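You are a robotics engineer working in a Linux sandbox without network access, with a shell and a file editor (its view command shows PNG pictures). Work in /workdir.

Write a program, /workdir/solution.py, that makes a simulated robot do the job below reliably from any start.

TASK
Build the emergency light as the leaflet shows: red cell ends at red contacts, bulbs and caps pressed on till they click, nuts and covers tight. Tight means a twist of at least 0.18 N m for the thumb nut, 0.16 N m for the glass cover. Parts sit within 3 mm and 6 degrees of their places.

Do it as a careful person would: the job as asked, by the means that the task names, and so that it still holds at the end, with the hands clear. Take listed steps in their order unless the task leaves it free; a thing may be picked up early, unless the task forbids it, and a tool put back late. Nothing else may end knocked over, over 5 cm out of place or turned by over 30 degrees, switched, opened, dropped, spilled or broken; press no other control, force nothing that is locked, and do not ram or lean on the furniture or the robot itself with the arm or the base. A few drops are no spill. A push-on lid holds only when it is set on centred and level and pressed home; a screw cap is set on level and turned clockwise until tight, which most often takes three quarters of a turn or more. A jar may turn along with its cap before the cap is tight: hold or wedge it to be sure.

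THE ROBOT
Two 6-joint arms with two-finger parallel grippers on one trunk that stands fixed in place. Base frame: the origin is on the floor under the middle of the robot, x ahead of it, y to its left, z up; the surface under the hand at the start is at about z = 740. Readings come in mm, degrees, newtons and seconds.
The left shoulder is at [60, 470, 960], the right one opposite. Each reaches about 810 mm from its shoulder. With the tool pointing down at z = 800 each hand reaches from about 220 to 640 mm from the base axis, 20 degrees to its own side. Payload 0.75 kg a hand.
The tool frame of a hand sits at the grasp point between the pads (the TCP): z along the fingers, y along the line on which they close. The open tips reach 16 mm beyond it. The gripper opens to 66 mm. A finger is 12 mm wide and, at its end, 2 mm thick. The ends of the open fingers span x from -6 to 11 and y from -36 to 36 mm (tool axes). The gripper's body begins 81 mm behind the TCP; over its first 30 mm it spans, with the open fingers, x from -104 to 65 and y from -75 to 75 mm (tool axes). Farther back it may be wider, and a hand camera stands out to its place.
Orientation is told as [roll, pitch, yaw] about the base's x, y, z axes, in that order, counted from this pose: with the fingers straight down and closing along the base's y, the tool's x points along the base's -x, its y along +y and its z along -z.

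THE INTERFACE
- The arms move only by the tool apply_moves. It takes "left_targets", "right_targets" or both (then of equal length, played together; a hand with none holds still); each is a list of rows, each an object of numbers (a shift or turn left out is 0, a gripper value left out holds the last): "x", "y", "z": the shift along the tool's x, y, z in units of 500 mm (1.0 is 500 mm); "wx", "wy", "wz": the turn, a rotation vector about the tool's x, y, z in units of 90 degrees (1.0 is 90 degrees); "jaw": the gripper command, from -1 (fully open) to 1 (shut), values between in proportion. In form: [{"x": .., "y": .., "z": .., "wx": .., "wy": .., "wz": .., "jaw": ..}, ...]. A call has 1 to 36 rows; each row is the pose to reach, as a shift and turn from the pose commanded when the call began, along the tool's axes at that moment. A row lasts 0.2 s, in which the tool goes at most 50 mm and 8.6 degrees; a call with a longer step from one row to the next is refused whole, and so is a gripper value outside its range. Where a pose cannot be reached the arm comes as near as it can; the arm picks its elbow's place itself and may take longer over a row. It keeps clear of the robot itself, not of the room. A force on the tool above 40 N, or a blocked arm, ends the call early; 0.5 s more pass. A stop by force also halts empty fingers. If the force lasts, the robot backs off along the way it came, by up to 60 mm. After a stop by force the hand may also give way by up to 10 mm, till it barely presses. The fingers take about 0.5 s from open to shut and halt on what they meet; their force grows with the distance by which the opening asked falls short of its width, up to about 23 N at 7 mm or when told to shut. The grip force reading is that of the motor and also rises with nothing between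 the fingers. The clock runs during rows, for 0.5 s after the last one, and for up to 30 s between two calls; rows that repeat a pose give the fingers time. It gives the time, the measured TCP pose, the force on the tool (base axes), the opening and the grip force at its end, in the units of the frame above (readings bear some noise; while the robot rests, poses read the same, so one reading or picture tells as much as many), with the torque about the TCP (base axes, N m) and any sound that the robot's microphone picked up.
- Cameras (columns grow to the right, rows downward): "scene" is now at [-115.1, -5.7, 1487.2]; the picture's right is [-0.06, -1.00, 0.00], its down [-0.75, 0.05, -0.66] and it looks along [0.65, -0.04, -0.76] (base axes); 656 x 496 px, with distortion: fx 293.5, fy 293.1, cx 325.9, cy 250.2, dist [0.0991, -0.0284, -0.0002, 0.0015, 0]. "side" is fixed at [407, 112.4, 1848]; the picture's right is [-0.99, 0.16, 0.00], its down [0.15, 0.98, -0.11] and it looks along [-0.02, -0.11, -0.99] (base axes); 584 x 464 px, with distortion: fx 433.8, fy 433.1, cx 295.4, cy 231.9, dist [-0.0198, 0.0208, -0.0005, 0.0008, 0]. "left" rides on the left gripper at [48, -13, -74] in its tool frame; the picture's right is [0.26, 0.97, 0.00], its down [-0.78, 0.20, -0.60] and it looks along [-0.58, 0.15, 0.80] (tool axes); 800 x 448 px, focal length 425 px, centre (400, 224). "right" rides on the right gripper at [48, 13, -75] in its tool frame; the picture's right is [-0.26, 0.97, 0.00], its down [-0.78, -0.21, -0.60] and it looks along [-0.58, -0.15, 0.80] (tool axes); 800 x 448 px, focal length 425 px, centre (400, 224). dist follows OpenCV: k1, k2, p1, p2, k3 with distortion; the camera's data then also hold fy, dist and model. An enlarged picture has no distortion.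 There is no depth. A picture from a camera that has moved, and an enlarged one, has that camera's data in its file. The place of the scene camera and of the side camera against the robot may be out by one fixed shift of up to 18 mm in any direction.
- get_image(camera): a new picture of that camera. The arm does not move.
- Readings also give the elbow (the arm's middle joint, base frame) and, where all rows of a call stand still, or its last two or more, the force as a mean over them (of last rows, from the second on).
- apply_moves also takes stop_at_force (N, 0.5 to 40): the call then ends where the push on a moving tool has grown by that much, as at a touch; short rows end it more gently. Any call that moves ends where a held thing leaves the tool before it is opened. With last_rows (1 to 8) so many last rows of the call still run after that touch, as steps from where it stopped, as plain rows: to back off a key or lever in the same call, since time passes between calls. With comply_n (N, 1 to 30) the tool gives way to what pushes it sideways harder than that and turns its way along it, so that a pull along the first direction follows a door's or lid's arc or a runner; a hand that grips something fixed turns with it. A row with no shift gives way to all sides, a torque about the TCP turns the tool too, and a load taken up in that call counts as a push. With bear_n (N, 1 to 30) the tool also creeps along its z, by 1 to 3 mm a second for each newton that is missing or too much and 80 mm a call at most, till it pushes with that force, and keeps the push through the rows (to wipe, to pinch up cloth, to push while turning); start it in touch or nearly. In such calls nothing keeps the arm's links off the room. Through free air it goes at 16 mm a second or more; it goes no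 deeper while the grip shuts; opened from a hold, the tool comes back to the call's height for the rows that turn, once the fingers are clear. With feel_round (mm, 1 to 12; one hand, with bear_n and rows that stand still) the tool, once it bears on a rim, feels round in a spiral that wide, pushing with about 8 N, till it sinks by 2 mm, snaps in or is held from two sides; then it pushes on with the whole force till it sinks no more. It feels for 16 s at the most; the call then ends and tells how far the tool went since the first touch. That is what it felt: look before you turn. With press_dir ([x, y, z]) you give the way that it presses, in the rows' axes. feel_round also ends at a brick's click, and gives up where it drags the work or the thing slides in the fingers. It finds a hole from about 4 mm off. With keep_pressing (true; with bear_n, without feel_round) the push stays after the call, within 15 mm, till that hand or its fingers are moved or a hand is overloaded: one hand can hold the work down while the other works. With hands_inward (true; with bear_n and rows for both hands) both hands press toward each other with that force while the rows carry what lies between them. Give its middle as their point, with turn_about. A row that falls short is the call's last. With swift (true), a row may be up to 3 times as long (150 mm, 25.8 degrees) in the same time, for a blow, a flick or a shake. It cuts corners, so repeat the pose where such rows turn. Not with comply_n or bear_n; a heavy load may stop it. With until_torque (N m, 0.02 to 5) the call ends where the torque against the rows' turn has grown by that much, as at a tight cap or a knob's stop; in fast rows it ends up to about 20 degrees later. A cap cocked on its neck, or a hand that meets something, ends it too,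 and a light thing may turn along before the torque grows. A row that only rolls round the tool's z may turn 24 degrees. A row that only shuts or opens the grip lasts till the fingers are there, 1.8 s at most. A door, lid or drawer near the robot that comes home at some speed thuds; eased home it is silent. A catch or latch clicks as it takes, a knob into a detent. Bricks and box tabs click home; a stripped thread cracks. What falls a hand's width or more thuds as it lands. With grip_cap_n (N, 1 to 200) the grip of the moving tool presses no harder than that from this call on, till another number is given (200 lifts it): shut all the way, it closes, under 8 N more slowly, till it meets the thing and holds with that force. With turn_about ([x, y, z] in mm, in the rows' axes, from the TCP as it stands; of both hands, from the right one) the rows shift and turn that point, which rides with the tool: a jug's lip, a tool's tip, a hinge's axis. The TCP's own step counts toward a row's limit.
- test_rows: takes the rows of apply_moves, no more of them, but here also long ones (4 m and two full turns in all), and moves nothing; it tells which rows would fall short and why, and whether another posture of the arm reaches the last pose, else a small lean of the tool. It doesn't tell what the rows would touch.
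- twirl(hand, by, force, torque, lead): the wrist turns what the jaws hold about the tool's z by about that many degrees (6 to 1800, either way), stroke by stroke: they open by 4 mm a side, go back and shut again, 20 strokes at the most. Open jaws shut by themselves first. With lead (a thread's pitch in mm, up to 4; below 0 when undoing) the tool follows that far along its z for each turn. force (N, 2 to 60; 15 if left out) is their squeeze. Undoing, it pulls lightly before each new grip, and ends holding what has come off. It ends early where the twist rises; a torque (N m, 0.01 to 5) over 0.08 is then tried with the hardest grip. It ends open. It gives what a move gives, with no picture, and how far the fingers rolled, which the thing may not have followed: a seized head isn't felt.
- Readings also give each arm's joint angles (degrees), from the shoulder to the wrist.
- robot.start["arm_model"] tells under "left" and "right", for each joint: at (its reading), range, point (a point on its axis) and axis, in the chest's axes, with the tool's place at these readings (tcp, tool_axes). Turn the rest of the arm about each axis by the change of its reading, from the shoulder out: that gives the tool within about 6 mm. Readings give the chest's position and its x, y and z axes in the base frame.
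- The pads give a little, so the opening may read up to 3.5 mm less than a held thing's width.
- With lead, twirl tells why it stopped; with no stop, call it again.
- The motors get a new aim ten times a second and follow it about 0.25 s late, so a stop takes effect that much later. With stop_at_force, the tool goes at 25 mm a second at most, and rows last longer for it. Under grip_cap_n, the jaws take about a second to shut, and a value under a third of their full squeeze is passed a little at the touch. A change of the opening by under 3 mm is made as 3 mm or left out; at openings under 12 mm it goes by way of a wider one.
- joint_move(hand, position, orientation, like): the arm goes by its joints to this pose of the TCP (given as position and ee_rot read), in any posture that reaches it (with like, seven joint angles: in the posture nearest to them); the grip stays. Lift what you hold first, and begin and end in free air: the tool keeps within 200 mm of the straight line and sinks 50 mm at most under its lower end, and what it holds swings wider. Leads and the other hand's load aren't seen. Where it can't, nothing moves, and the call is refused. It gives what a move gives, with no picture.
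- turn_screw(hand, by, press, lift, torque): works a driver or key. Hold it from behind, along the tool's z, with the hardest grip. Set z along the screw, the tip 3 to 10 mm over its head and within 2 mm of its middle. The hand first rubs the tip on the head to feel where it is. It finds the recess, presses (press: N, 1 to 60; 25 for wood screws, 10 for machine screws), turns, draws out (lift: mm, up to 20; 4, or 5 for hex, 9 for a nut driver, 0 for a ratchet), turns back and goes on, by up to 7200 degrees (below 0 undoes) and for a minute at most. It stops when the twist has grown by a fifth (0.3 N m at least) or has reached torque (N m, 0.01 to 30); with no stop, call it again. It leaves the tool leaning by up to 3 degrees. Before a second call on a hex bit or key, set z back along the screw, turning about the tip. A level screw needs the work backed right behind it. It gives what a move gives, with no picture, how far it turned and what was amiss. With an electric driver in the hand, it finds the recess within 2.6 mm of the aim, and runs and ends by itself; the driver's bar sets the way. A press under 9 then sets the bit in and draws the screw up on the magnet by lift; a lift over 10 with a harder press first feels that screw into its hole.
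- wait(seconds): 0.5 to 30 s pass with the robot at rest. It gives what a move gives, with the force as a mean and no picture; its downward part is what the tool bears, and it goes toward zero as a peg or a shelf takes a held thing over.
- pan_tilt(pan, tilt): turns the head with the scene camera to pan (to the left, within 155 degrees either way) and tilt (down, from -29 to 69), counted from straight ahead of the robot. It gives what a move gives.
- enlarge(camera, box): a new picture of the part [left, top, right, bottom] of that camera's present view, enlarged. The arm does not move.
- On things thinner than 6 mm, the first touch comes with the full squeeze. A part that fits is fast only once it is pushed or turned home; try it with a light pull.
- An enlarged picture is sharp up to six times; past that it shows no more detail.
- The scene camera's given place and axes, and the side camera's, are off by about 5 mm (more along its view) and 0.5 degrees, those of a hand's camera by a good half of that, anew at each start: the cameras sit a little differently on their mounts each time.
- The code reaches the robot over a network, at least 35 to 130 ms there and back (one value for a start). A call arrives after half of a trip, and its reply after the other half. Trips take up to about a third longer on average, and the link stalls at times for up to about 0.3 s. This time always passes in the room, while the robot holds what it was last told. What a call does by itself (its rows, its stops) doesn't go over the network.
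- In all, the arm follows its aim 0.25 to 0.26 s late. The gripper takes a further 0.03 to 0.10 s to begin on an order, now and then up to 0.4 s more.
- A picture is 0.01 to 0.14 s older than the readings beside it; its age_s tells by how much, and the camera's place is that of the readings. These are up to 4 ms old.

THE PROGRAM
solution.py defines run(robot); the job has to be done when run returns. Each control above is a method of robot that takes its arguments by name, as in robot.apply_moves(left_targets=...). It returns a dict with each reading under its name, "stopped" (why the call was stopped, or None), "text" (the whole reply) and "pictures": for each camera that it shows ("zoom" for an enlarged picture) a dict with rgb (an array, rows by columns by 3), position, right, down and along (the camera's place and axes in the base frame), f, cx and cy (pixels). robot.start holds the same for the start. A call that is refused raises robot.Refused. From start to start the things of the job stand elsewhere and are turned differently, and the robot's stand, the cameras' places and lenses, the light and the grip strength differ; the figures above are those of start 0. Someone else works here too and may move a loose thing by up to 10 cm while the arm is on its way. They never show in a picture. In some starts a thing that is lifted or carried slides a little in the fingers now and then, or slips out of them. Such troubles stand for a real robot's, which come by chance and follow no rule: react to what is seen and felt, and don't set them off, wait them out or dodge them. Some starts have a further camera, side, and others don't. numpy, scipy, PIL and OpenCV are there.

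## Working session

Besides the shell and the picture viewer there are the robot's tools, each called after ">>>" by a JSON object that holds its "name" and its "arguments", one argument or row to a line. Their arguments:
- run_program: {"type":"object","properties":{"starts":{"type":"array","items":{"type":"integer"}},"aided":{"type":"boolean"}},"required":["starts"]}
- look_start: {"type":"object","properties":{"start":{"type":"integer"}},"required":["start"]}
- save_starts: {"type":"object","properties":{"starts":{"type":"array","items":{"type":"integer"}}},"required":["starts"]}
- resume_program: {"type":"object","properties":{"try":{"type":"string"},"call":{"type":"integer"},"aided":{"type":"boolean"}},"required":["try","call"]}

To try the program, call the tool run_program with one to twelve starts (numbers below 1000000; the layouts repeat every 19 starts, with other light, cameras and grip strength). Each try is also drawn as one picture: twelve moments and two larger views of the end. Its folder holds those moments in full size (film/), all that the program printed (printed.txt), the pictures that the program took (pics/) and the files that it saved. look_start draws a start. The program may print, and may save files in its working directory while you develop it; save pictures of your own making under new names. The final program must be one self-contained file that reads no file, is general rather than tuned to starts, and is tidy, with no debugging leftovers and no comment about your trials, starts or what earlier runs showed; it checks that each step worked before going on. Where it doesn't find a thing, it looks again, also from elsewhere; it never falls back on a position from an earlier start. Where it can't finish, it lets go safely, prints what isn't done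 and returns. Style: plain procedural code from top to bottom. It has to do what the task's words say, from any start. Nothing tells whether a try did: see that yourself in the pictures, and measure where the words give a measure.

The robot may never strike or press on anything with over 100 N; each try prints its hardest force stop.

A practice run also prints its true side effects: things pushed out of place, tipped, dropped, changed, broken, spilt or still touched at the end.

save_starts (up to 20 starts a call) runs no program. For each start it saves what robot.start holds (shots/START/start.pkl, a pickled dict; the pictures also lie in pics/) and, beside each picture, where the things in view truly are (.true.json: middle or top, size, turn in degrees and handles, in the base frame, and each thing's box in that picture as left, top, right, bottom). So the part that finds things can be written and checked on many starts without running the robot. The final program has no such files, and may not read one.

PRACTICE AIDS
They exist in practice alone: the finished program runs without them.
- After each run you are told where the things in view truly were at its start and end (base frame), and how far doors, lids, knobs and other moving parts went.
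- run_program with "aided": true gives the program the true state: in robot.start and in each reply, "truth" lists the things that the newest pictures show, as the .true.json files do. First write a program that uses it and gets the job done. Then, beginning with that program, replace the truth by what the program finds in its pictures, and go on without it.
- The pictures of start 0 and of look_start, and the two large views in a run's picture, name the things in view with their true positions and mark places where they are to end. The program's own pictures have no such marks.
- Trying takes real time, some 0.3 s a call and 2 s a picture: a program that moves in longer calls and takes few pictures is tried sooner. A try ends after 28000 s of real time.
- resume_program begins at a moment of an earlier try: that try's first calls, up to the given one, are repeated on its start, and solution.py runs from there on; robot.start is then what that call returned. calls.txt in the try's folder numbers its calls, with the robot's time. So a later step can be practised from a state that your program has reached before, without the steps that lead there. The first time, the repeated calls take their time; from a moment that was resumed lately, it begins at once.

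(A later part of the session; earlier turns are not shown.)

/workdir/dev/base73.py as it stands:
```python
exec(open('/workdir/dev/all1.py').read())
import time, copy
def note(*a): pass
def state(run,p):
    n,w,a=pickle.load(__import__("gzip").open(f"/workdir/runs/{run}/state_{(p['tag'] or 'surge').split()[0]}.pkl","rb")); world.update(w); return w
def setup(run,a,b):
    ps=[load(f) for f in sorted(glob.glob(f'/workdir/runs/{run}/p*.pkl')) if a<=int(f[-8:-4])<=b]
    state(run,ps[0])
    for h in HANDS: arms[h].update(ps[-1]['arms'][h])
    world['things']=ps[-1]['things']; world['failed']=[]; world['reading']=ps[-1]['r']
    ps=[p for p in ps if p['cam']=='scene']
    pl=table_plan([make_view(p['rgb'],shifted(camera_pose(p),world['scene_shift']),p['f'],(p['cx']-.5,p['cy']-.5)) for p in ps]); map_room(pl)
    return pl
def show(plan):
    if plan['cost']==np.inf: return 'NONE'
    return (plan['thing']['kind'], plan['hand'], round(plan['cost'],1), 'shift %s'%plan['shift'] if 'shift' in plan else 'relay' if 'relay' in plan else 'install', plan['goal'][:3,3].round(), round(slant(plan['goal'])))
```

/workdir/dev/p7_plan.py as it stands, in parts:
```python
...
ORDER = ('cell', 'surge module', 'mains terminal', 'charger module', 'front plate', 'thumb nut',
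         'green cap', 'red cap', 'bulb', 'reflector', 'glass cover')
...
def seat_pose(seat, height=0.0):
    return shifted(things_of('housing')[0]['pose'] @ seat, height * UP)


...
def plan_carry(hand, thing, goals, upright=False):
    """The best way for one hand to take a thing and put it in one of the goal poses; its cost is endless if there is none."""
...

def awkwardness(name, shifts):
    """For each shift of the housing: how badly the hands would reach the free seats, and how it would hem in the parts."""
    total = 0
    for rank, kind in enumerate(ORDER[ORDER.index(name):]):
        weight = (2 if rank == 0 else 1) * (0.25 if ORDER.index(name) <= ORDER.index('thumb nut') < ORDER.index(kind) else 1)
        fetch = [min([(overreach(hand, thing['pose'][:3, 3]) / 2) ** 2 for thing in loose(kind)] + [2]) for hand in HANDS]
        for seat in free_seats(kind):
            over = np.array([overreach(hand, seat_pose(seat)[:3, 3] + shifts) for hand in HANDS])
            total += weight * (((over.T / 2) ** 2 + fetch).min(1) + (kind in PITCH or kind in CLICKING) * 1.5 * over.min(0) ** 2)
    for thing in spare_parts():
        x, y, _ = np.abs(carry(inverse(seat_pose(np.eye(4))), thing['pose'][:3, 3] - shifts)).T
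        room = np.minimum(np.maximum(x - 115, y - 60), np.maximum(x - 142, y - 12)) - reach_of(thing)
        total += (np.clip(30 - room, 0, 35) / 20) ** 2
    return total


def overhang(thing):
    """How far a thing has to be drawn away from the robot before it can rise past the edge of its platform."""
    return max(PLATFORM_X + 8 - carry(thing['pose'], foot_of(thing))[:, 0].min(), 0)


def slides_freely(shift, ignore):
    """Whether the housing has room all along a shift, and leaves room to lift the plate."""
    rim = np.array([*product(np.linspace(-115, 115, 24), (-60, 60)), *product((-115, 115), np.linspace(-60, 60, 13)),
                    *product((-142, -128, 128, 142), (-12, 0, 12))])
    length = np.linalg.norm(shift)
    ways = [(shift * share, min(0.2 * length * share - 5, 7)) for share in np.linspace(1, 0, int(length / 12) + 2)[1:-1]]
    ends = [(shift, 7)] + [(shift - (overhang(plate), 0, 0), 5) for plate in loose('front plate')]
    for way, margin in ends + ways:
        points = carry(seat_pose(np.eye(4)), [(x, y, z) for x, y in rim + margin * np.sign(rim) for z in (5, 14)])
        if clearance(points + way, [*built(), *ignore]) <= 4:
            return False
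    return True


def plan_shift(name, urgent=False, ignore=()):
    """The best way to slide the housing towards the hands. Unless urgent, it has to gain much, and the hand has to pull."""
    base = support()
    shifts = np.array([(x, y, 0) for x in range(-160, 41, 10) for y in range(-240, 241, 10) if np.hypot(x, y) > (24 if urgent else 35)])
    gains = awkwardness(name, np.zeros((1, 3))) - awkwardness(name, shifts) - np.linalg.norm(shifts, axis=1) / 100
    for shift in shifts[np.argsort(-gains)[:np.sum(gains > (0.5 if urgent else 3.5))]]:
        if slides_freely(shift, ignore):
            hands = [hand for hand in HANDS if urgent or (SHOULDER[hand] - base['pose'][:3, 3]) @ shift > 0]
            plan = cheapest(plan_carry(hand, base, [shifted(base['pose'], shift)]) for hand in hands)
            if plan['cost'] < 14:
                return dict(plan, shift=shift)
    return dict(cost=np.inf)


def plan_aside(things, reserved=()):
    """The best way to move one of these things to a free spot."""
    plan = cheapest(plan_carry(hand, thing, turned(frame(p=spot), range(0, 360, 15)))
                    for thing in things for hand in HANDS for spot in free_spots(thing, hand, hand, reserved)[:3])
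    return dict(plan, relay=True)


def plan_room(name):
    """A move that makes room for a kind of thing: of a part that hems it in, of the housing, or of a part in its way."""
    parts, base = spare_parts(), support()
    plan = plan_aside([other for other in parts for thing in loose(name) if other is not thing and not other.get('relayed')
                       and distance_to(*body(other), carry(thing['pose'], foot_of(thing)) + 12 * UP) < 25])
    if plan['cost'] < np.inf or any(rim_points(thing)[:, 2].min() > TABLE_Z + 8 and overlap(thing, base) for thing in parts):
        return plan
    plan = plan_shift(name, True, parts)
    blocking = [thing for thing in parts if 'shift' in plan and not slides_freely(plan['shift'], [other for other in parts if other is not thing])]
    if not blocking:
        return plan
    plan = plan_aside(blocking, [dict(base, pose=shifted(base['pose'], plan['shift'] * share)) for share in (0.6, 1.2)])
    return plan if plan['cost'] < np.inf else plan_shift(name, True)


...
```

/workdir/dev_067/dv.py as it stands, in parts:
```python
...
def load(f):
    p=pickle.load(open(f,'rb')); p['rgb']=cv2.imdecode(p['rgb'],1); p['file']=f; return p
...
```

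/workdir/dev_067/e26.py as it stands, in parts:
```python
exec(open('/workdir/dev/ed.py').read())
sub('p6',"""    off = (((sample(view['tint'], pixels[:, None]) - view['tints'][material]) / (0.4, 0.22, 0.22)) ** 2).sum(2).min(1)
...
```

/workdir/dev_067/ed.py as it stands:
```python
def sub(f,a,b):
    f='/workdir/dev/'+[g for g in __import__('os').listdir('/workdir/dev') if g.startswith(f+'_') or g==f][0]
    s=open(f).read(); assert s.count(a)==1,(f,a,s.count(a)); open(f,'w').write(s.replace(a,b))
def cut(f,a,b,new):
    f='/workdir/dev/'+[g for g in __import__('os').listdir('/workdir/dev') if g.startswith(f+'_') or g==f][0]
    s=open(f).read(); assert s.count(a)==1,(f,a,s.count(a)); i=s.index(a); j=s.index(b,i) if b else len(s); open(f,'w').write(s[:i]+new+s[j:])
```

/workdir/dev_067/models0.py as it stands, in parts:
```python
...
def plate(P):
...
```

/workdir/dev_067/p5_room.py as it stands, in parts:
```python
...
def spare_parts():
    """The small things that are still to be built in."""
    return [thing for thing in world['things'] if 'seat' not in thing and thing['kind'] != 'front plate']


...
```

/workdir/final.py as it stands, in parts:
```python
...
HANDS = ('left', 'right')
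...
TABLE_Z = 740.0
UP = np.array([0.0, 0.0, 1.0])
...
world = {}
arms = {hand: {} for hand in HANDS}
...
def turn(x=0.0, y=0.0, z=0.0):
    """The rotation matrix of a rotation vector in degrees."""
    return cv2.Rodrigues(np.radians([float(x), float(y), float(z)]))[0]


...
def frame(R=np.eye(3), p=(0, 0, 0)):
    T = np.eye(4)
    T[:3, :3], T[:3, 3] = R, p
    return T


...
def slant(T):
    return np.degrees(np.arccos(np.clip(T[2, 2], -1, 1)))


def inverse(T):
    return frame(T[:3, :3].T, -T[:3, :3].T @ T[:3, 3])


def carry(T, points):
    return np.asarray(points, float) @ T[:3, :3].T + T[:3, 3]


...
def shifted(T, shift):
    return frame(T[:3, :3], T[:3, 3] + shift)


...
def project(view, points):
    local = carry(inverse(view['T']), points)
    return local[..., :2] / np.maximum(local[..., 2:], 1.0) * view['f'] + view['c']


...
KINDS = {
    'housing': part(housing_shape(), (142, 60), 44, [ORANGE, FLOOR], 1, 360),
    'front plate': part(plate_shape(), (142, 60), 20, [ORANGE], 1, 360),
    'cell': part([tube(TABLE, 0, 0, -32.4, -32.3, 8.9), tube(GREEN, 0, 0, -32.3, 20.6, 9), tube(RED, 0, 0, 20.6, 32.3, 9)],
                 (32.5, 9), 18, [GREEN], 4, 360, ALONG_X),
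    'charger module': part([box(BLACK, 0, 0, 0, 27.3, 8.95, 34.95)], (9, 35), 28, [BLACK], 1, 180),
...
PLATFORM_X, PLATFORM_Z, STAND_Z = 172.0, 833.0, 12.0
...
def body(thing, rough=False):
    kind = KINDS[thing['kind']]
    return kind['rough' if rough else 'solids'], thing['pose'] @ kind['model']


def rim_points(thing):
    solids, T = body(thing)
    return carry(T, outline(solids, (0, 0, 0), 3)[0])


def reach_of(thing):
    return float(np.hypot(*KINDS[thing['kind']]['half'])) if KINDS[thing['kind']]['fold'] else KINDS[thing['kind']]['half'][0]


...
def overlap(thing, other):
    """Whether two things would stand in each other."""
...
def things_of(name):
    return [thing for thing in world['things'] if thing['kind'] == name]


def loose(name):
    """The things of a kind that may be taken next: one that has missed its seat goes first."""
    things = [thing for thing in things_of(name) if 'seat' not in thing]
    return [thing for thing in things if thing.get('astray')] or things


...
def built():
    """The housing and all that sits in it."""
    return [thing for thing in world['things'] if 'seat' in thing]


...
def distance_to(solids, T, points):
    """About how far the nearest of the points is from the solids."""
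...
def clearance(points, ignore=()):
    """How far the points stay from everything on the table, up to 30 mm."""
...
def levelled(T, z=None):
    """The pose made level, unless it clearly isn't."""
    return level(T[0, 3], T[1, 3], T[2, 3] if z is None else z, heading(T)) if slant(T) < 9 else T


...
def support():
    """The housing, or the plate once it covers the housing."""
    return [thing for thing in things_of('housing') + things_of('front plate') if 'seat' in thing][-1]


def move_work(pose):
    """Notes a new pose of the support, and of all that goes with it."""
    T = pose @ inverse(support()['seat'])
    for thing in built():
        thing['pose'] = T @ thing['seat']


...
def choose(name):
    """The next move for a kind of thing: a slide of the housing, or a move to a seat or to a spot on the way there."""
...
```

```bash
cd /workdir && export OMP_NUM_THREADS=1 && cat > dev/t96.py <<'EOF'
exec(open('/workdir/dev/base73.py').read())
pl=setup('071_start150',421,428)
th=dict(kind='thumb nut',pose=frame(turn(z=-85)@turn(y=90),(408.5,-32.2,753)),examined=True,astray=True)
world['things'].append(th)
name='thumb nut'
shifts = np.array([(x, y, 0) for x in range(-160, 41, 10) for y in range(-240, 241, 10) if np.hypot(x, y) > 24])
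gains = awkwardness(name, np.zeros((1, 3))) - awkwardness(name, shifts) - np.linalg.norm(shifts, axis=1) / 100
print((gains>0.5).sum())
for i in np.argsort(-gains)[:np.sum(gains>.5)][::6]: print(shifts[i],gains[i].round(1),slides_freely(shifts[i],spare_parts()))
im=pl['rgb'].copy(); im[world['room']['tall']]//=2
cv2.imwrite('/workdir/v.png',np.rot90(im)[:,:,::-1] if False else im[:,:,::-1])
EOF
python dev/t96.py; sed -n '/^def map_room/,/^def hand_clearance/p' dev/p5_room.py
```

```text
503
[-130   20    0] 5.1 False
[-160   20    0] 4.9 False
[-160  -10    0] 4.8 False
[-160    0    0] 4.7 False
[-160  -60    0] 4.7 False
[-90  50   0] 4.6 False
[-150   50    0] 4.6 False
[-110   40    0] 4.4 False
[-150   60    0] 4.4 False
[-80  60   0] 4.1 False
[-70  30   0] 4.1 False
[-160   80    0] 3.9 False
[-60  60   0] 3.8 False
[-120   80    0] 3.7 False
[-100   80    0] 3.6 False
[-90  80   0] 3.5 False
[-150  -30    0] 3.4 False
[-70  80   0] 3.3 False
[-40  70   0] 3.1 False
[-120  100    0] 3.0 False
[-110  100    0] 2.9 False
[-150  110    0] 2.8 False
[-100  100    0] 2.7 False
[-60  20   0] 2.6 False
[-150  -80    0] 2.6 False
[-60  90   0] 2.5 False
[-70  20   0] 2.4 False
[-140  120    0] 2.2 False
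[-20 100   0] 2.2 False
[-40 100   0] 2.1 False
[-150  -90    0] 2.1 False
[ 10 110   0] 2.1 False
[ 10 120   0] 2.0 False
[-60 110   0] 2.0 False
[-50 120   0] 1.9 False
[ 20 130   0] 1.9 False
[-50  40   0] 1.8 False
[ 10 140   0] 1.8 False
[ 30 140   0] 1.8 False
[-90  20   0] 1.8 False
[-110  120    0] 1.7 False
[ 20 150   0] 1.7 False
[ 40 140   0] 1.7 False
[-140  130    0] 1.6 False
[ 20 160   0] 1.6 False
[-100  130    0] 1.6 False
[ 30 120   0] 1.5 False
[-60 160   0] 1.5 False
[ 30 170   0] 1.5 False
[-120  130    0] 1.5 False
[-30  10   0] 1.4 False
[ 20 180   0] 1.4 False
[-70 170   0] 1.4 False
[-50 180   0] 1.4 False
[  0 190   0] 1.3 False
[-120  150    0] 1.3 False
[-110  160    0] 1.3 False
[-100  170    0] 1.3 False
[  0 200   0] 1.2 False
[-90 180   0] 1.2 False
[-40 200   0] 1.2 False
[-130  160    0] 1.2 False
[-10 210   0] 1.1 False
[ 30 210   0] 1.1 False
[-130  170    0] 1.1 False
[-160  150    0] 1.0 False
[-140  170    0] 1.0 False
[-30 220   0] 1.0 False
[-120  190    0] 1.0 False
[ 0 80  0] 1.0 False
[-120  -70    0] 0.9 False
[-20 230   0] 0.9 False
[-100  210    0] 0.9 False
[-80 220   0] 0.9 False
[-60 230   0] 0.8 False
[ 10 240   0] 0.8 False
[-100  220    0] 0.8 False
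[-40 240   0] 0.8 False
[-90 230   0] 0.8 False
[-120  220    0] 0.7 False
[-140 -110    0] 0.7 False
[-40  10   0] 0.7 False
[-100  -50    0] 0.6 False
[-40  40   0] 0.5 False
def map_room(plan):
    """Notes the heights of what else stands on the table: low racks, the sloping leaflet and steep boxes."""
    taken = cv2.dilate(covered(plan, world['things']).astype(np.uint8), np.ones((15, 15))) > 0
    other = cv2.morphologyEx((~bare_table(plan) & ~taken).astype(np.uint8), cv2.MORPH_OPEN, np.ones((5, 5)))
    stand = covered(plan, [world['stand']])
    tall = cv2.morphologyEx(other * ~stand, cv2.MORPH_OPEN, np.ones((75, 75)))
    tall[:, :max(int(project(plan, (500, 0, TABLE_Z))[0]), 0)] = 0
    tall = cv2.dilate(tall, np.ones((17, 17)))
    _, labels, sizes, _ = cv2.connectedComponentsWithStats(tall)
    slopes = cv2.dilate(np.where(sizes[:, cv2.CC_STAT_HEIGHT] > 300, 1.4, 6.0)[labels] * tall, np.ones((101, 1)))
    world['room'] = dict(plan=plan, low=np.where(stand, 12.0, 1.5) * other, high=np.minimum(slopes.cumsum(1), 300),
                         tall=tall > 0, bare=(other + tall == 0) & ~taken, table=bare_table(plan))


def pixels_at(plan, points):
    """The rows and columns of a plan view that show the points."""
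    pixels = np.clip(project(plan, points).round().astype(int), 0, np.array(plan['seen'].shape[::-1]) - 1)
    return tuple(pixels.T[::-1])


def room_height(points):
    """How high the room is built up under the points; a tall thing counts where the scene camera sees it behind the point."""
    room = world['room']
    under = pixels_at(room['plan'], points * (1, 1, 0) + TABLE_Z * UP)
    heights = np.maximum(room['low'][under], room['high'][under] * room['tall'][pixels_at(room['plan'], points)])
    return np.where(points[:, 0] < PLATFORM_X + 4, PLATFORM_Z, TABLE_Z + heights)


def distance_to(solids, T, points):
    """About how far the nearest of the points is from the solids."""
    local = carry(inverse(T), points)[:, None]
    dx, dy, z = np.abs(local[..., 0] - solids[:, 1]), np.abs(local[..., 1] - solids[:, 2]), local[..., 2]
    radius, a, b = np.hypot(dx, dy), solids[:, 5], solids[:, 6]
    flat = np.where(solids[:, 0], np.maximum(radius - a, np.where(b > 0, b - radius, -99)), np.maximum(dx - a, dy - b))
    return np.maximum(flat, np.maximum(solids[:, 3] - z, z - solids[:, 4])).min()


def clearance(points, ignore=()):
    """How far the points stay from everything on the table, up to 30 mm."""
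    least = min((points[:, 2] - room_height(points)).min(), 30)
    for thing in world['things']:
        if not any(thing is other for other in ignore):
            x, y, z = (points - thing['pose'][:3, 3]).T
            near = (np.hypot(x, y) < reach_of(thing) + 30) & (z < KINDS[thing['kind']]['height'] + 50)
            if near.any():
                least = min(least, distance_to(*body(thing), points[near]))
    return least


# Points on the two fingers when they are shut, in the tool frame, and the way that each of them opens.
FINGER_SKIN, OPENING_WAY = np.array([
    [((-3.2 - 0.36 * b) * (1 - u) + (8.5 + 0.27 * b) * u, s * v * (2 + 0.35 * b), 16 - b), (0, s, 0)]
    for b in (0, 4, 9, 14, 20, 27, 35, 45, 57, 69) for u in (0, 0.5, 1) for v in (0, 1) for s in (-1, 1)]).swapaxes(0, 1)
# The rail of the fingers, the camera, the block behind the hand and the wrist.
BODY_SKIN = np.array([*product((-22, 22), np.linspace(-76, 76, 9), (-64, -92)),
                      *product((38, 52, 66), (-27, 0, 27), (-70, -97)),
                      *product((-55, -82, -106, -124), (-28, 0, 28), (-99, -140)),
                      *product((-38, 38), (-38, 38), (-130, -190))], float)


def finger_skin(gap):
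    return FINGER_SKIN + OPENING_WAY * gap / 2


def hand_clearance(T, gap, ignore=()):
```

View /workdir/v.png

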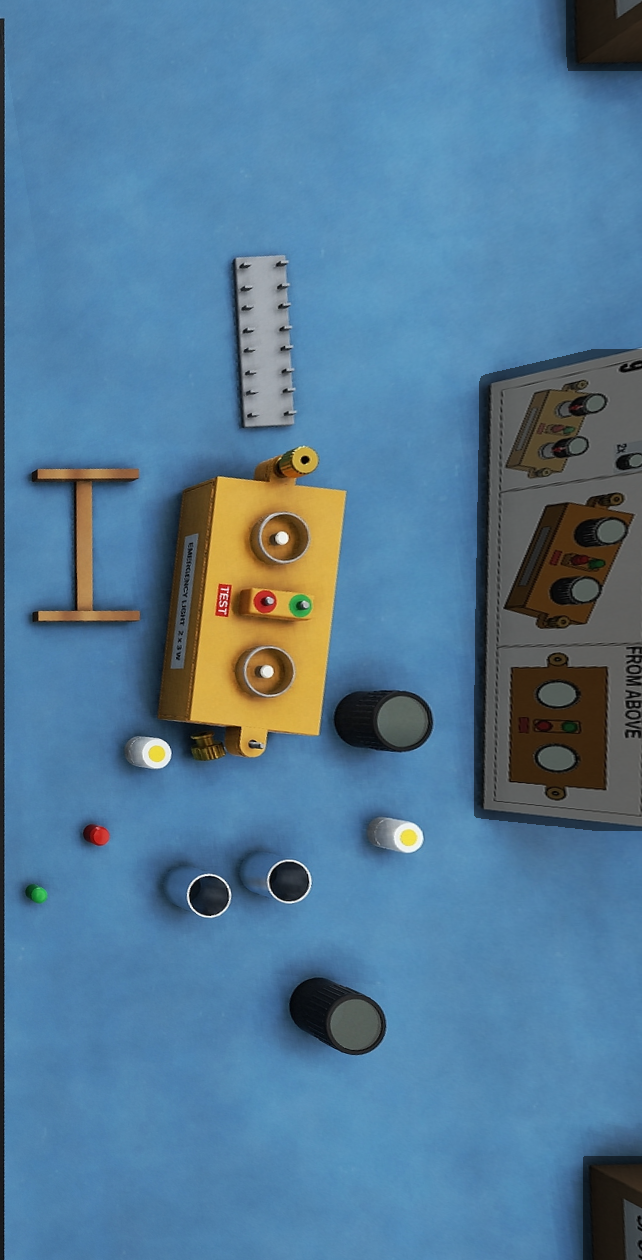

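```bash
cd /workdir && export OMP_NUM_THREADS=1 && python - <<'EOF'
exec(open('/workdir/dev/ed.py').read())
cut('p7', "def slides_freely(shift, ignore):", "    length = np.linalg.norm(shift)", '''def slides_freely(shift, ignore, urgent):
    """Whether the housing has room all along a shift, and leaves room to lift the plate. If urgent, its ears may pass over things."""
    walls = [*product(np.linspace(-115, 115, 24), (-60, 60), (5, 14)), *product((-115, 115), np.linspace(-60, 60, 13), (5, 14))]
    rim = np.array(walls + list(product((-142, -128, 128, 142), (-12, 0, 12), (31,) if urgent else (5, 14))))
''')
EOF
sed -n '/^def slides_freely/,/^def plan_shift/p' dev/p7_plan.py; cat dev/ed.py; grep -c . runs/071_start141/notes.txt; grep -h "survey work" runs/071_start14[1-9]/notes.txt | head -0; for r in runs/071_start1*; do echo $r $(grep "survey work" $r/notes.txt | cut -d' ' -f1 | tr '\n' ' '); done
```

```text
def slides_freely(shift, ignore, urgent):
    """Whether the housing has room all along a shift, and leaves room to lift the plate. If urgent, its ears may pass over things."""
    walls = [*product(np.linspace(-115, 115, 24), (-60, 60), (5, 14)), *product((-115, 115), np.linspace(-60, 60, 13), (5, 14))]
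    rim = np.array(walls + list(product((-142, -128, 128, 142), (-12, 0, 12), (31,) if urgent else (5, 14))))
    length = np.linalg.norm(shift)
    ways = [(shift * share, min(0.2 * length * share - 5, 7)) for share in np.linspace(1, 0, int(length / 12) + 2)[1:-1]]
    ends = [(shift, 7)] + [(shift - (overhang(plate), 0, 0), 5) for plate in loose('front plate')]
    for way, margin in ends + ways:
        points = carry(seat_pose(np.eye(4)), [(x, y, z) for x, y in rim + margin * np.sign(rim) for z in (5, 14)])
        if clearance(points + way, [*built(), *ignore]) <= 4:
            return False
    return True


def plan_shift(name, urgent=False, ignore=()):
def sub(f,a,b):
    f='/workdir/dev/'+[g for g in __import__('os').listdir('/workdir/dev') if g.startswith(f+'_') or g==f][0]
    s=open(f).read(); assert s.count(a)==1,(f,a,s.count(a)); open(f,'w').write(s.replace(a,b))
def cut(f,a,b,new):
    f='/workdir/dev/'+[g for g in __import__('os').listdir('/workdir/dev') if g.startswith(f+'_') or g==f][0]
    s=open(f).read(); assert s.count(a)==1,(f,a,s.count(a)); i=s.index(a); j=s.index(b,i) if b else len(s); open(f,'w').write(s[:i]+new+s[j:])
349
runs/071_start141 46 303
runs/071_start142 47 173 371
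runs/071_start143 46 231 306
runs/071_start144 52 297 435
runs/071_start145 52 140 279
runs/071_start146 46 253 356 603
runs/071_start147 53 279
runs/071_start148 53 284 294
runs/071_start149 46 280 314 448 733
runs/071_start150 53 276 405 426 442 459 476 495 514 530 545 562
runs/071_start151 53 280 417 454
runs/071_start152 52 324 649 804
```

```bash
cd /workdir && export OMP_NUM_THREADS=1 && python - <<'EOF'
exec(open('/workdir/dev/ed.py').read())
sub('p7', "        points = carry(seat_pose(np.eye(4)), [(x, y, z) for x, y in rim + margin * np.sign(rim) for z in (5, 14)])\n        if clearance(points + way, [*built(), *ignore]) <= 4:",
          "        if clearance(carry(seat_pose(np.eye(4)), rim + margin * np.sign(rim) * (1, 1, 0)) + way, [*built(), *ignore]) <= 4:")
sub('p7', "if slides_freely(shift, ignore):", "if slides_freely(shift, ignore, urgent):")
sub('p7', "[other for other in parts if other is not thing])]", "[other for other in parts if other is not thing], True)]")
EOF
grep -n "def centre_of" -A3 dev/p*.py; grep -n "def move_work" -A8 dev/p*.py; grep -n "def levelled" -A16 dev/p*.py
cat > dev/t97.py <<'EOF'
"""Random drops beside the housing: does the planner find a way?  t97.py seed count kinds"""
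exec(open('/workdir/dev/base73.py').read())
STATES={'071_start141':(46,303),'071_start142':(47,371),'071_start143':(46,306),'071_start144':(52,297),'071_start145':(52,279),'071_start146':(46,253),
        '071_start147':(53,279),'071_start148':(53,284),'071_start149':(46,280),'071_start150':(53,276),'071_start151':(53,280),'071_start152':(52,324)}
def stage(run,name):
    n,w,a=pickle.load(__import__("gzip").open(f"/workdir/runs/{run}/state_{name.split()[0]}.pkl","rb")); world.update(w)
    for h in HANDS: arms[h].update(a[h])
    world['failed']=[]; world['slides']=[name]*0
def case(seed,kinds):
    rng=np.random.default_rng(seed)
    run=list(STATES)[rng.integers(12)]; name=kinds[rng.integers(len(kinds))]
    stage(run,name); kind=KINDS[name]
    th=loose(name)[0]; world['things']=[t for t in world['things'] if t is not th]
    how='stand' if name=='cell' else rng.choice(['stand','lie','lie','head'] if name!='reflector' else ['stand','lie'])
    for _ in range(2000):
        R=turn(z=rng.uniform(0,360))@{'stand':np.eye(3),'lie':turn(y=90),'head':turn(y=180)}[how]
        p=carry(seat_pose(np.eye(4)),(rng.uniform(-190,190),rng.uniform(-110,110),0))
        T=frame(R,p); t=dict(th,pose=T); T[2,3]+=TABLE_Z-rim_points(t)[:,2].min()
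        pts=rim_points(t); d=distance_to(*body(things_of('housing')[0]),pts)
        if 0.5<d<15 and abs(carry(inverse(seat_pose(np.eye(4))),pts)[:,:2]/(115,60)).max(1).min()>1 and clearance(pts+3*UP)>0.4 and pts[:,0].min()>PLATFORM_X: break
    t.update(examined=True,astray=how!='stand',relayed=False); world['things'].insert(0,t)
    return run,name,how,t
def solve(name,t,most=7):
    steps=[]
    for _ in range(most):
        plan=choose(name)
        if plan['cost']==np.inf: plan=plan_room(name)
        steps.append(show(plan))
        if plan['cost']==np.inf: return False,steps
        if 'shift' in plan: move_work(shifted(support()['pose'],plan['shift']))
        elif 'relay' in plan:
            th=plan['thing']; P=plan['goal']; th.update(pose=P,relayed=slant(P)<9,astray=slant(P)>9)
        else:
            plan['thing'].update(pose=plan['goal'],seat=inverse(seat_pose(np.eye(4)))@plan['goal'],sure=True)
            if plan['thing'] is t: return True,steps
    return False,steps
if __name__=='__main__':
    kinds=sys.argv[3].split(',')
    seeds=[int(s) for s in sys.argv[1].split(',')] if ',' in sys.argv[1] else range(int(sys.argv[1]),int(sys.argv[1])+int(sys.argv[2]))
    for seed in seeds:
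        run,name,how,t=case(seed,kinds); where=carry(inverse(seat_pose(np.eye(4))),rim_points(t).mean(0))[:2].round(); t0=time.time()
        ok,steps=solve(name,t)
        print(seed,'OK  ' if ok else 'FAIL',run[-3:],name,how,where,'%.0fs'%(time.time()-t0),' | '.join(s if s=='NONE' else '%s %s %.0f'%(s[0][:5],s[3].split()[0],s[2]) for s in steps),flush=True)
EOF
python dev/t96.py | grep -c True
K="cell,surge module,charger module,mains terminal,thumb nut,thumb nut,green cap,red cap,bulb,glass cover,glass cover"
(timeout 520 python dev/t97.py 0 60 "$K" > v/o1.txt 2>&1 &  timeout 520 python dev/t97.py 100 60 "$K" > v/o2.txt 2>&1; wait); cat v/o1.txt v/o2.txt | cut -c1-150
```

```text
dev/p6_calib.py:243:def centre_of(kind):
dev/p6_calib.py-244-    """The middle of a shape, in its own frame."""
dev/p6_calib.py-245-    return (kind['solids'][:, 3].min() + kind['solids'][:, 4].max()) / 2 * UP
dev/p6_calib.py-246-
dev/p6_calib.py:142:def move_work(pose):
dev/p6_calib.py-143-    """Notes a new pose of the support, and of all that goes with it."""
dev/p6_calib.py-144-    T = pose @ inverse(support()['seat'])
dev/p6_calib.py-145-    for thing in built():
dev/p6_calib.py-146-        thing['pose'] = T @ thing['seat']
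dev/p6_calib.py-147-
dev/p6_calib.py-148-
dev/p6_calib.py-149-def find_work(view, pivot, yaws, doubt):
dev/p6_calib.py-150-    """Searches a view for the support, turned about a point and off by up to so many pixels; gives pose and share of edges."""
dev/p6_calib.py:127:def levelled(T, z=None):
dev/p6_calib.py-128-    """The pose made level, unless it clearly isn't."""
dev/p6_calib.py-129-    return level(T[0, 3], T[1, 3], T[2, 3] if z is None else z, heading(T)) if slant(T) < 9 else T
dev/p6_calib.py-130-
dev/p6_calib.py-131-
dev/p6_calib.py-132-def forget(thing):
dev/p6_calib.py-133-    world['things'] = [other for other in world['things'] if other is not thing]
dev/p6_calib.py-134-    world['misses'].append(thing)
dev/p6_calib.py-135-
dev/p6_calib.py-136-
dev/p6_calib.py-137-def support():
dev/p6_calib.py-138-    """The housing, or the plate once it covers the housing."""
dev/p6_calib.py-139-    return [thing for thing in things_of('housing') + things_of('front plate') if 'seat' in thing][-1]
dev/p6_calib.py-140-
dev/p6_calib.py-141-
dev/p6_calib.py-142-def move_work(pose):
dev/p6_calib.py-143-    """Notes a new pose of the support, and of all that goes with it."""
0
0 FAIL 151 red cap lie [-115.   80.] 23s NONE
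1 OK   146 thumb nut head [-18. -81.] 10s thumb relay 16 | thumb relay 4 | front shift 2 | thumb install 1
2 OK   151 charger module stand [-113.   85.] 1s charg install 4
3 OK   150 cell stand [91. 99.] 94s housi shift 0 | cell install 2 | cell install 2 | cell install 9 | cell relay 28 | cell install 2
4 OK   149 glass cover head [-50. 103.] 6s glass relay 16 | glass relay 2 | glass install 0
5 OK   149 bulb stand [131. -24.] 8s bulb install 7 | front shift 3 | bulb install 1
6 OK   146 thumb nut lie [-136.  -76.] 17s thumb relay 16 | thumb relay 3 | front shift 2 | thumb install 1
7 OK   152 green cap lie [-140.   21.] 24s front shift 0 | green relay 4 | green install 2
8 FAIL 149 mains terminal stand [110.  81.] 2s housi shift 4 | NONE
9 OK   146 glass cover head [137.  92.] 8s glass relay 13 | glass relay 2 | glass install 0
Traceback (most recent call last):
  File "/workdir/dev/t97.py", line 41, in <module>
    run,name,how,t=case(seed,kinds); where=carry(inverse(seat_pose(np.eye(4))),rim_points(t).mean(0))[:2].round(); t0=time.time()
                   ~~~~^^^^^^^^^^^^
  File "/workdir/dev/t97.py", line 12, in case
    stage(run,name); kind=KINDS[name]
    ~~~~~^^^^^^^^^^
  File "/workdir/dev/t97.py", line 6, in stage
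    n,w,a=pickle.load(__import__("gzip").open(f"/workdir/runs/{run}/state_{name.split()[0]}.pkl","rb")); world.update(w)
                      ~~~~~~~~~~~~~~~~~~~~~~~^^^^^^^^^^^^^^^^^^^^^^^^^^^^^^^^^^^^^^^^^^^^^^^^^^^^^^^^^
FileNotFoundError: [Errno 2] No such file or directory: '/workdir/runs/071_start150/state_glass.pkl'
Traceback (most recent call last):
  File "/workdir/dev/t97.py", line 41, in <module>
    run,name,how,t=case(seed,kinds); where=carry(inverse(seat_pose(np.eye(4))),rim_points(t).mean(0))[:2].round(); t0=time.time()
                   ~~~~^^^^^^^^^^^^
  File "/workdir/dev/t97.py", line 12, in case
    stage(run,name); kind=KINDS[name]
    ~~~~~^^^^^^^^^^
  File "/workdir/dev/t97.py", line 6, in stage
    n,w,a=pickle.load(__import__("gzip").open(f"/workdir/runs/{run}/state_{name.split()[0]}.pkl","rb")); world.update(w)
                      ~~~~~~~~~~~~~~~~~~~~~~~^^^^^^^^^^^^^^^^^^^^^^^^^^^^^^^^^^^^^^^^^^^^^^^^^^^^^^^^^
FileNotFoundError: [Errno 2] No such file or directory: '/workdir/runs/071_start150/state_glass.pkl'Traceback (most recent call last):
  File "/workdir/dev/t96.py", line 9, in <module>
    for i in np.argsort(-gains)[:np.sum(gains>.5)][::6]: print(shifts[i],gains[i].round(1),slides_freely(shifts[i],spare_parts()))
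                                                                                           ~~~~~~~~~~~~~^^^^^^^^^^^^^^^^^^^^^^^^^
TypeError: slides_freely() missing 1 required positional argument: 'urgent'
```

```bash
cd /workdir && export OMP_NUM_THREADS=1 && python - <<'EOF'
exec(open('/workdir/dev/ed.py').read())
cut('p7', "    for thing in spare_parts():\n        x, y, _ = np.abs(carry(inverse(seat_pose(np.eye(4))), thing['pose'][:3, 3] - shifts)).T", "def overhang", '''    return total + sum((np.clip(30 - elbow_room(thing, shifts), 0, 35) / 20) ** 2 for thing in spare_parts())


''')
sub('p7', "def awkwardness(name, shifts):", '''def elbow_room(thing, shifts):
    """For each shift of the housing: how far it would stay from a thing."""
    x, y, _ = np.abs(carry(inverse(seat_pose(np.eye(4))), rim_points(thing).mean(0) - shifts)).T
    return np.minimum(np.maximum(x - 115, y - 60), np.maximum(x - 142, y - 12)) - reach_of(thing)


def awkwardness(name, shifts):''')
cut('p7', "def plan_shift(name, urgent=False, ignore=()):", "    for shift in shifts[np.argsort(-gains)", '''def plan_shift(name, urgent=False, ignore=()):
    """The best way to slide the housing towards the hands. Unless urgent, it has to gain much, and the hand has to pull.

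    If urgent, it also counts to get away from the things that are due.
    """
    base = support()
    steps = product(range(-160, 101 if urgent else 41, 10), range(-240, 241, 10), (0,))
    shifts = np.array([shift for shift in steps if np.linalg.norm(shift) > (24 if urgent else 35)])
    gains = awkwardness(name, np.zeros((1, 3))) - awkwardness(name, shifts) - np.linalg.norm(shifts, axis=1) / 100
    for thing in spare_parts() if urgent else []:
        gains += (thing['kind'] == name) * (np.minimum(elbow_room(thing, shifts), 50) - min(elbow_room(thing, 0), 50)) / 4
''')
EOF
sed -i "s/,'071_start150':(53,276)/,'070_start131':(53,276)/" dev/t97.py
K="cell,surge module,charger module,mains terminal,thumb nut,thumb nut,green cap,red cap,bulb,glass cover,glass cover"
(timeout 560 python dev/t97.py 0 60 "$K" > v/o1.txt 2>&1 &  timeout 560 python dev/t97.py 100 60 "$K" > v/o2.txt 2>&1; wait); cat v/o1.txt v/o2.txt | wc -l;  cat v/o1.txt v/o2.txt | grep -v OK | cut -c1-150
```

```text
24
0 FAIL 151 red cap lie [-115.   80.] 22s NONE
8 FAIL 149 mains terminal stand [110.  81.] 40s housi shift 4 | charg relay 0 | NONE
105 FAIL 144 red cap head [36. 79.] 16s NONE
```

```bash
cd /workdir && export OMP_NUM_THREADS=1 && cat v/o1.txt v/o2.txt | cut -c1-140 | tail -15; cat > dev/t98.py <<'EOF'
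exec(open('/workdir/dev/t97.py').read().split("if __name__=='__main__':\n    kinds")[0])
K="cell,surge module,charger module,mains terminal,thumb nut,thumb nut,green cap,red cap,bulb,glass cover,glass cover".split(',')
ims=[]
for seed in map(int,sys.argv[1:]):
    run,name,how,t=case(seed,K)
    pl=world['room']['plan']; im=pl['rgb'].copy()//2+60; im[world['room']['low']>0]=(255,255,255); im[world['room']['tall']]=0
    for th in world['things']:
        cv2.polylines(im,[cv2.convexHull(project(pl,rim_points(th)*(1,1,0)+TABLE_Z*UP).astype(np.int32))],True,(255,0,0) if th is t else (255,255,0),2)
    ims.append(im[150:1100,:,::-1])
cv2.imwrite('/workdir/v.png',cv2.resize(np.hstack(ims),None,fx=.6,fy=.6,interpolation=cv2.INTER_AREA))
EOF
python dev/t98.py 0 8 105
```

```text
9 OK   146 glass cover head [137.  92.] 16s glass relay 13 | glass relay 2 | glass install 0
10 OK   131 glass cover lie [-114.   93.] 39s front shift 7 | glass relay 8 | glass install 0 | glass install 1
100 OK   131 glass cover stand [110.  90.] 2s glass relay 3 | glass install 0 | glass relay 10 | glass install 0
101 OK   144 glass cover lie [-101.   90.] 5s glass relay 12 | glass relay 2 | glass install 0 | glass install 2
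102 OK   146 surge module lie [147.   3.] 57s surge relay 18 | surge relay 6 | surge install 2
103 OK   147 mains terminal stand [137.  79.] 9s mains install 8
104 OK   149 glass cover lie [169.  21.] 45s front shift 0 | glass relay 12 | glass relay 2 | glass install 0
105 FAIL 144 red cap head [36. 79.] 16s NONE
106 OK   147 glass cover lie [-188.   16.] 1s glass relay 3 | glass install 0
107 OK   142 red cap head [-138.   35.] 26s red c relay 19 | red c relay 5 | red c install 6
108 OK   141 glass cover head [-147.  -53.] 10s glass relay 18 | glass relay 5 | glass install 0 | glass install 0
109 OK   147 thumb nut lie [-142.    2.] 13s thumb relay 4 | thumb install 1
110 OK   148 glass cover lie [-154.   66.] 13s glass relay 15 | glass relay 2 | glass install 0
111 OK   146 surge module lie [-148.  -20.] 84s surge relay 21 | surge relay 5 | surge install 8
112 OK   143 surge module head [143. -30.] 31s surge relay 20 | surge relay 6 | housi shift 1 | surge install 2
```

View /workdir/v.png

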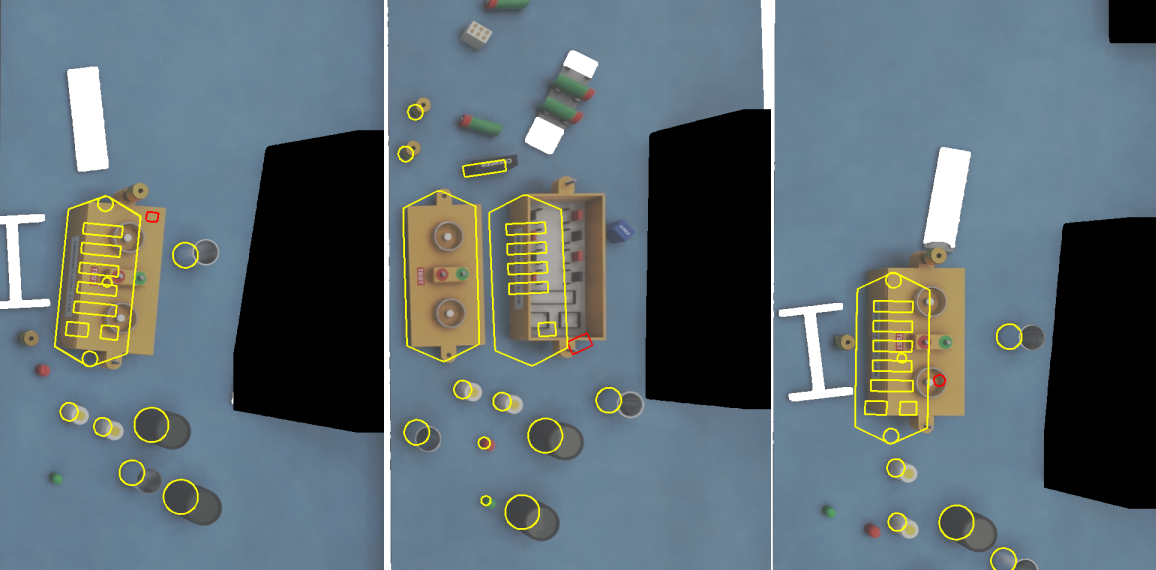

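```bash
cd /workdir && export OMP_NUM_THREADS=1 && cat > dev/t99.py <<'EOF'
exec(open('/workdir/dev/t97.py').read().split("if __name__=='__main__':\n    kinds")[0])
K="cell,surge module,charger module,mains terminal,thumb nut,thumb nut,green cap,red cap,bulb,glass cover,glass cover".split(',')
for seed in map(int,sys.argv[1:]):
    run,name,how,t=case(seed,K); parts=spare_parts(); base=support()
    print(seed,name,t['pose'][:3,3],[overlap(t,base),rim_points(t)[:,2].min()])
    p=plan_shift(name,True,parts); print(' shift ignoring',show(p))
    if 'shift' in p:
        blocking = [thing for thing in parts if not slides_freely(p['shift'], [o for o in parts if o is not thing], True)]
        print(' blocking',[b['kind'] for b in blocking])
        print(' aside',show(plan_aside(blocking, [dict(base, pose=shifted(base['pose'], p['shift'] * share)) for share in (0.6, 1.2)])))
    print(' shift',show(plan_shift(name,True)))
EOF
python dev/t99.py 0 105 8
```

```text
0 red cap [474.78 195.65 749.5 ] [False, np.float64(740.0)]
 shift ignoring NONE
 shift NONE
105 red cap [498.86 -84.27 754.8 ] [False, np.float64(740.0)]
 shift ignoring NONE
 shift NONE
8 mains terminal [541.46 -23.01 740.  ] [False, np.float64(740.0)]
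 shift ignoring ('housing', 'left', np.float64(0.2), 'shift [-10  80   0]', array([445., 163., 740.]), 0)
 blocking ['charger module']
 aside ('charger module', 'left', np.float64(0.1), 'relay', array([540., 570., 740.]), 0)
 shift ('housing', 'left', np.float64(0.5), 'shift [-10 -50   0]', array([445.,  33., 740.]), 0)
```

```bash
cd /workdir && export OMP_NUM_THREADS=1 && cat > dev/t99.py <<'EOF'
exec(open('/workdir/dev/t97.py').read().split("if __name__=='__main__':\n    kinds")[0])
K="cell,surge module,charger module,mains terminal,thumb nut,thumb nut,green cap,red cap,bulb,glass cover,glass cover".split(',')
for seed in map(int,sys.argv[1:]):
    run,name,how,t=case(seed,K); parts=spare_parts(); base=support()
    steps = product(range(-160, 101, 10), range(-240, 241, 10), (0,))
    shifts = np.array([shift for shift in steps if np.linalg.norm(shift) > 24])
    gains = awkwardness(name, np.zeros((1, 3))) - awkwardness(name, shifts) - np.linalg.norm(shifts, axis=1) / 100
    g2=(np.minimum(elbow_room(t, shifts), 50) - min(elbow_room(t, 0), 50)) / 4
    free=np.array([slides_freely(s,parts,True) for s in shifts]); print(seed,'free',free.sum(), 'room now',elbow_room(t,0))
    for i in np.argsort(-(gains+g2)*1.0+1000*~free)[:4]: print(shifts[i],gains[i].round(1),g2[i].round(1),[plan_carry(h,base,[shifted(base['pose'],shifts[i])])['cost'] for h in HANDS])
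EOF
python dev/t99.py 0 105
```

```text
0 free 0 room now 10.216395034154857
[-140  -90    0] 4.6 9.9 [np.float64(0.28534513611369994), inf]
[-140 -100    0] 4.6 9.9 [np.float64(0.28752442547932144), inf]
[-150  -90    0] 4.6 9.9 [np.float64(0.2915189037739257), inf]
[-140 -110    0] 4.6 9.9 [np.float64(0.5441608604845822), inf]
105 free 0 room now 9.593928509538216
[-70 -20   0] 6.7 10.1 [np.float64(13.564932606034901), np.float64(2.11464063643922)]
[-70 -10   0] 6.6 10.1 [np.float64(12.349458721741282), np.float64(2.099914736738098)]
[-60 -20   0] 6.6 10.1 [np.float64(14.800731960622896), np.float64(2.5194902832539086)]
[-50 -30   0] 6.6 10.1 [np.float64(17.20871275881762), np.float64(2.531735931860264)]
```

```bash
cd /workdir && export OMP_NUM_THREADS=1 && cat > dev/t99.py <<'EOF'
exec(open('/workdir/dev/t97.py').read().split("if __name__=='__main__':\n    kinds")[0])
for run in STATES:
    o=[]
    for name in ORDER:
        stage(run,name); T=seat_pose(np.eye(4)); o.append('%.1f'%(carry(T,list(product((-115,115),(-60,60),(0,))))[:,2].min()-TABLE_Z))
    print(run,*o)
EOF
python dev/t99.py
```

```text
071_start141 0.0 -0.1 -0.1 -0.2 -0.2 -0.1 -0.4 -0.5 -1.1 -0.8 -0.9
071_start142 0.0 -0.2 -0.3 -0.5 -0.2 -0.2 0.2 -0.5 -0.2 0.1 -0.6
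071_start143 0.0 -0.4 -0.5 -0.7 -0.6 -0.5 -0.2 -0.7 -0.2 -0.7 -0.7
071_start144 0.0 -0.5 -0.3 -1.1 -1.3 -0.7 0.3 -1.2 -0.6 -0.8 -0.3
071_start145 0.0 -0.4 -0.2 -0.1 -0.4 -0.5 -0.4 -0.6 -0.8 -0.6 -0.4
071_start146 0.0 -0.1 -0.4 -0.0 -0.5 -0.2 -0.4 -0.3 0.1 -0.6 -1.0
071_start147 0.0 -0.5 -0.9 -0.9 -1.0 -0.9 -0.5 0.1 -0.5 -0.6 -1.1
071_start148 0.0 -0.7 -1.7 -0.9 -1.4 -1.2 -0.8 -1.6 -1.0 -0.9 -1.4
071_start149 0.0 -0.3 -0.3 -0.1 -0.4 0.0 -0.5 -0.2 -0.2 -0.3 -0.5
070_start131 0.0 -0.1 -0.4 -0.4 -0.1 0.1 0.1 -0.1 -0.2 -0.2 -0.5
071_start151 0.0 0.1 -0.3 -0.6 -0.0 -0.3 -0.4 -1.1 -0.5 -0.6 -0.5
071_start152 0.0 -0.4 -0.2 -0.2 -0.2 -0.4 0.3 -0.4 0.1 0.0 -0.1
```

```bash
cd /workdir && export OMP_NUM_THREADS=1 && python - <<'EOF'
exec(open('/workdir/dev/ed.py').read())
sub('p7', "        if clearance(carry(seat_pose(np.eye(4)), rim + margin * np.sign(rim) * (1, 1, 0)) + way, [*built(), *ignore]) <= 4:",
 "        points = carry(levelled(seat_pose(np.eye(4)), TABLE_Z), rim + margin * np.sign(rim) * (1, 1, 0))\n        if clearance(points + way, [*built(), *ignore]) <= 4:")
EOF
K="cell,surge module,charger module,mains terminal,thumb nut,thumb nut,green cap,red cap,bulb,glass cover,glass cover"
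(timeout 570 python dev/t97.py 0,8,105,11,12,13,14,15,16,17,18,19,20,21,22,23,24,25,26,27 60 "$K" > v/o1.txt 2>&1 &  timeout 570 python dev/t97.py 113 60 "$K" > v/o2.txt 2>&1; wait); cat v/o1.txt v/o2.txt | wc -l; head -3 v/o1.txt | cut -c1-150;  cat v/o1.txt v/o2.txt | grep -v OK | cut -c1-150
```

```text
20
0 OK   151 red cap lie [-115.   80.] 67s front shift 1 | red c relay 14 | red c relay 5 | red c install 2
8 FAIL 149 mains terminal stand [110.  81.] 37s housi shift 4 | charg relay 0 | NONE
105 FAIL 144 red cap head [36. 79.] 85s glass relay 0 | glass relay 0 | bulb relay 0 | bulb relay 0 | NONE
8 FAIL 149 mains terminal stand [110.  81.] 37s housi shift 4 | charg relay 0 | NONE
105 FAIL 144 red cap head [36. 79.] 85s glass relay 0 | glass relay 0 | bulb relay 0 | bulb relay 0 | NONE
11 FAIL 142 surge module head [115.  81.] 251s bulb relay 1 | glass relay 6 | bulb relay 0 | refle relay 0 | red c relay 2 | housi shift 1 | housi shi
114 FAIL 142 bulb head [130. -15.] 38s refle relay 0 | NONE
```

```bash
cd /workdir && export OMP_NUM_THREADS=1 && grep "^11 " v/o1.txt; cat > dev/t99.py <<'EOF'
exec(open('/workdir/dev/t97.py').read().split("if __name__=='__main__':\n    kinds")[0])
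K="cell,surge module,charger module,mains terminal,thumb nut,thumb nut,green cap,red cap,bulb,glass cover,glass cover".split(',')
ims=[]
for seed in map(int,sys.argv[1:]):
    run,name,how,t=case(seed,K); ok,steps=solve(name,t); parts=spare_parts(); base=support()
    print(seed,name,steps)
    p=plan_shift(name,True,parts); print(' shift ignoring',show(p))
    if 'shift' in p:
        blocking = [thing for thing in parts if not slides_freely(p['shift'], [o for o in parts if o is not thing], True)]
        print(' blocking',[(b['kind'],b is t) for b in blocking])
    pl=world['room']['plan']; im=pl['rgb'].copy()//4+60; im[world['room']['low']>0]=(255,255,255); im[world['room']['tall']]=0
    for th in world['things']:
        cv2.polylines(im,[cv2.convexHull(project(pl,rim_points(th)*(1,1,0)+TABLE_Z*UP).astype(np.int32))],True,(255,0,0) if th is t else (255,255,0),2)
    cv2.imwrite(f'/workdir/v/c{seed}.png',cv2.resize(im[150:1100,:,::-1],None,fx=.5,fy=.5,interpolation=cv2.INTER_AREA))
EOF
(python dev/t99.py 8 114 > v/o1.txt & python dev/t99.py 105 > v/o2.txt; wait); cat v/o1.txt v/o2.txt | sed 's/np.float64//g;s/array//g'; python -c "
import cv2,numpy as np
cv2.imwrite('v.png',np.hstack([cv2.imread(f'v/c{s}.png')[:475,:320] for s in (8,114,105)]))"
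```

```text
11 FAIL 142 surge module head [115.  81.] 251s bulb relay 1 | glass relay 6 | bulb relay 0 | refle relay 0 | red c relay 2 | housi shift 1 | housi shift 0
8 mains terminal [('housing', 'right', (3.5), 'shift [-10 -40   0]', ([445.,  43., 740.]), 0), ('charger module', 'left', (0.1), 'relay', ([540., 570., 740.]), 0), 'NONE']
 shift ignoring ('housing', 'left', (0.5), 'shift [  0 120   0]', ([445., 163., 740.]), 0)
 blocking [('mains terminal', True)]
114 bulb [('reflector', 'right', (0.0), 'relay', ([ 430., -460.,  740.]), 0), 'NONE']
 shift ignoring ('front plate', 'right', (2.2), 'shift [  20 -240    0]', ([ 490., -289.,  784.]), 0)
 blocking [('bulb', True)]
105 red cap [('glass cover', 'right', (0.1), 'relay', ([ 340., -400.,  740.]), 0), ('glass cover', 'right', (0.1), 'relay', ([ 300., -220.,  740.]), 0), ('bulb', 'right', (0.1), 'relay', ([ 400., -490.,  740.]), 0), ('bulb', 'right', (0.2), 'relay', ([ 330., -490.,  740.]), 0), 'NONE']
 shift ignoring ('front plate', 'right', (1.7), 'shift [  40 -240    0]', ([ 460., -287.,  784.]), 0)
 blocking [('red cap', True)]
```

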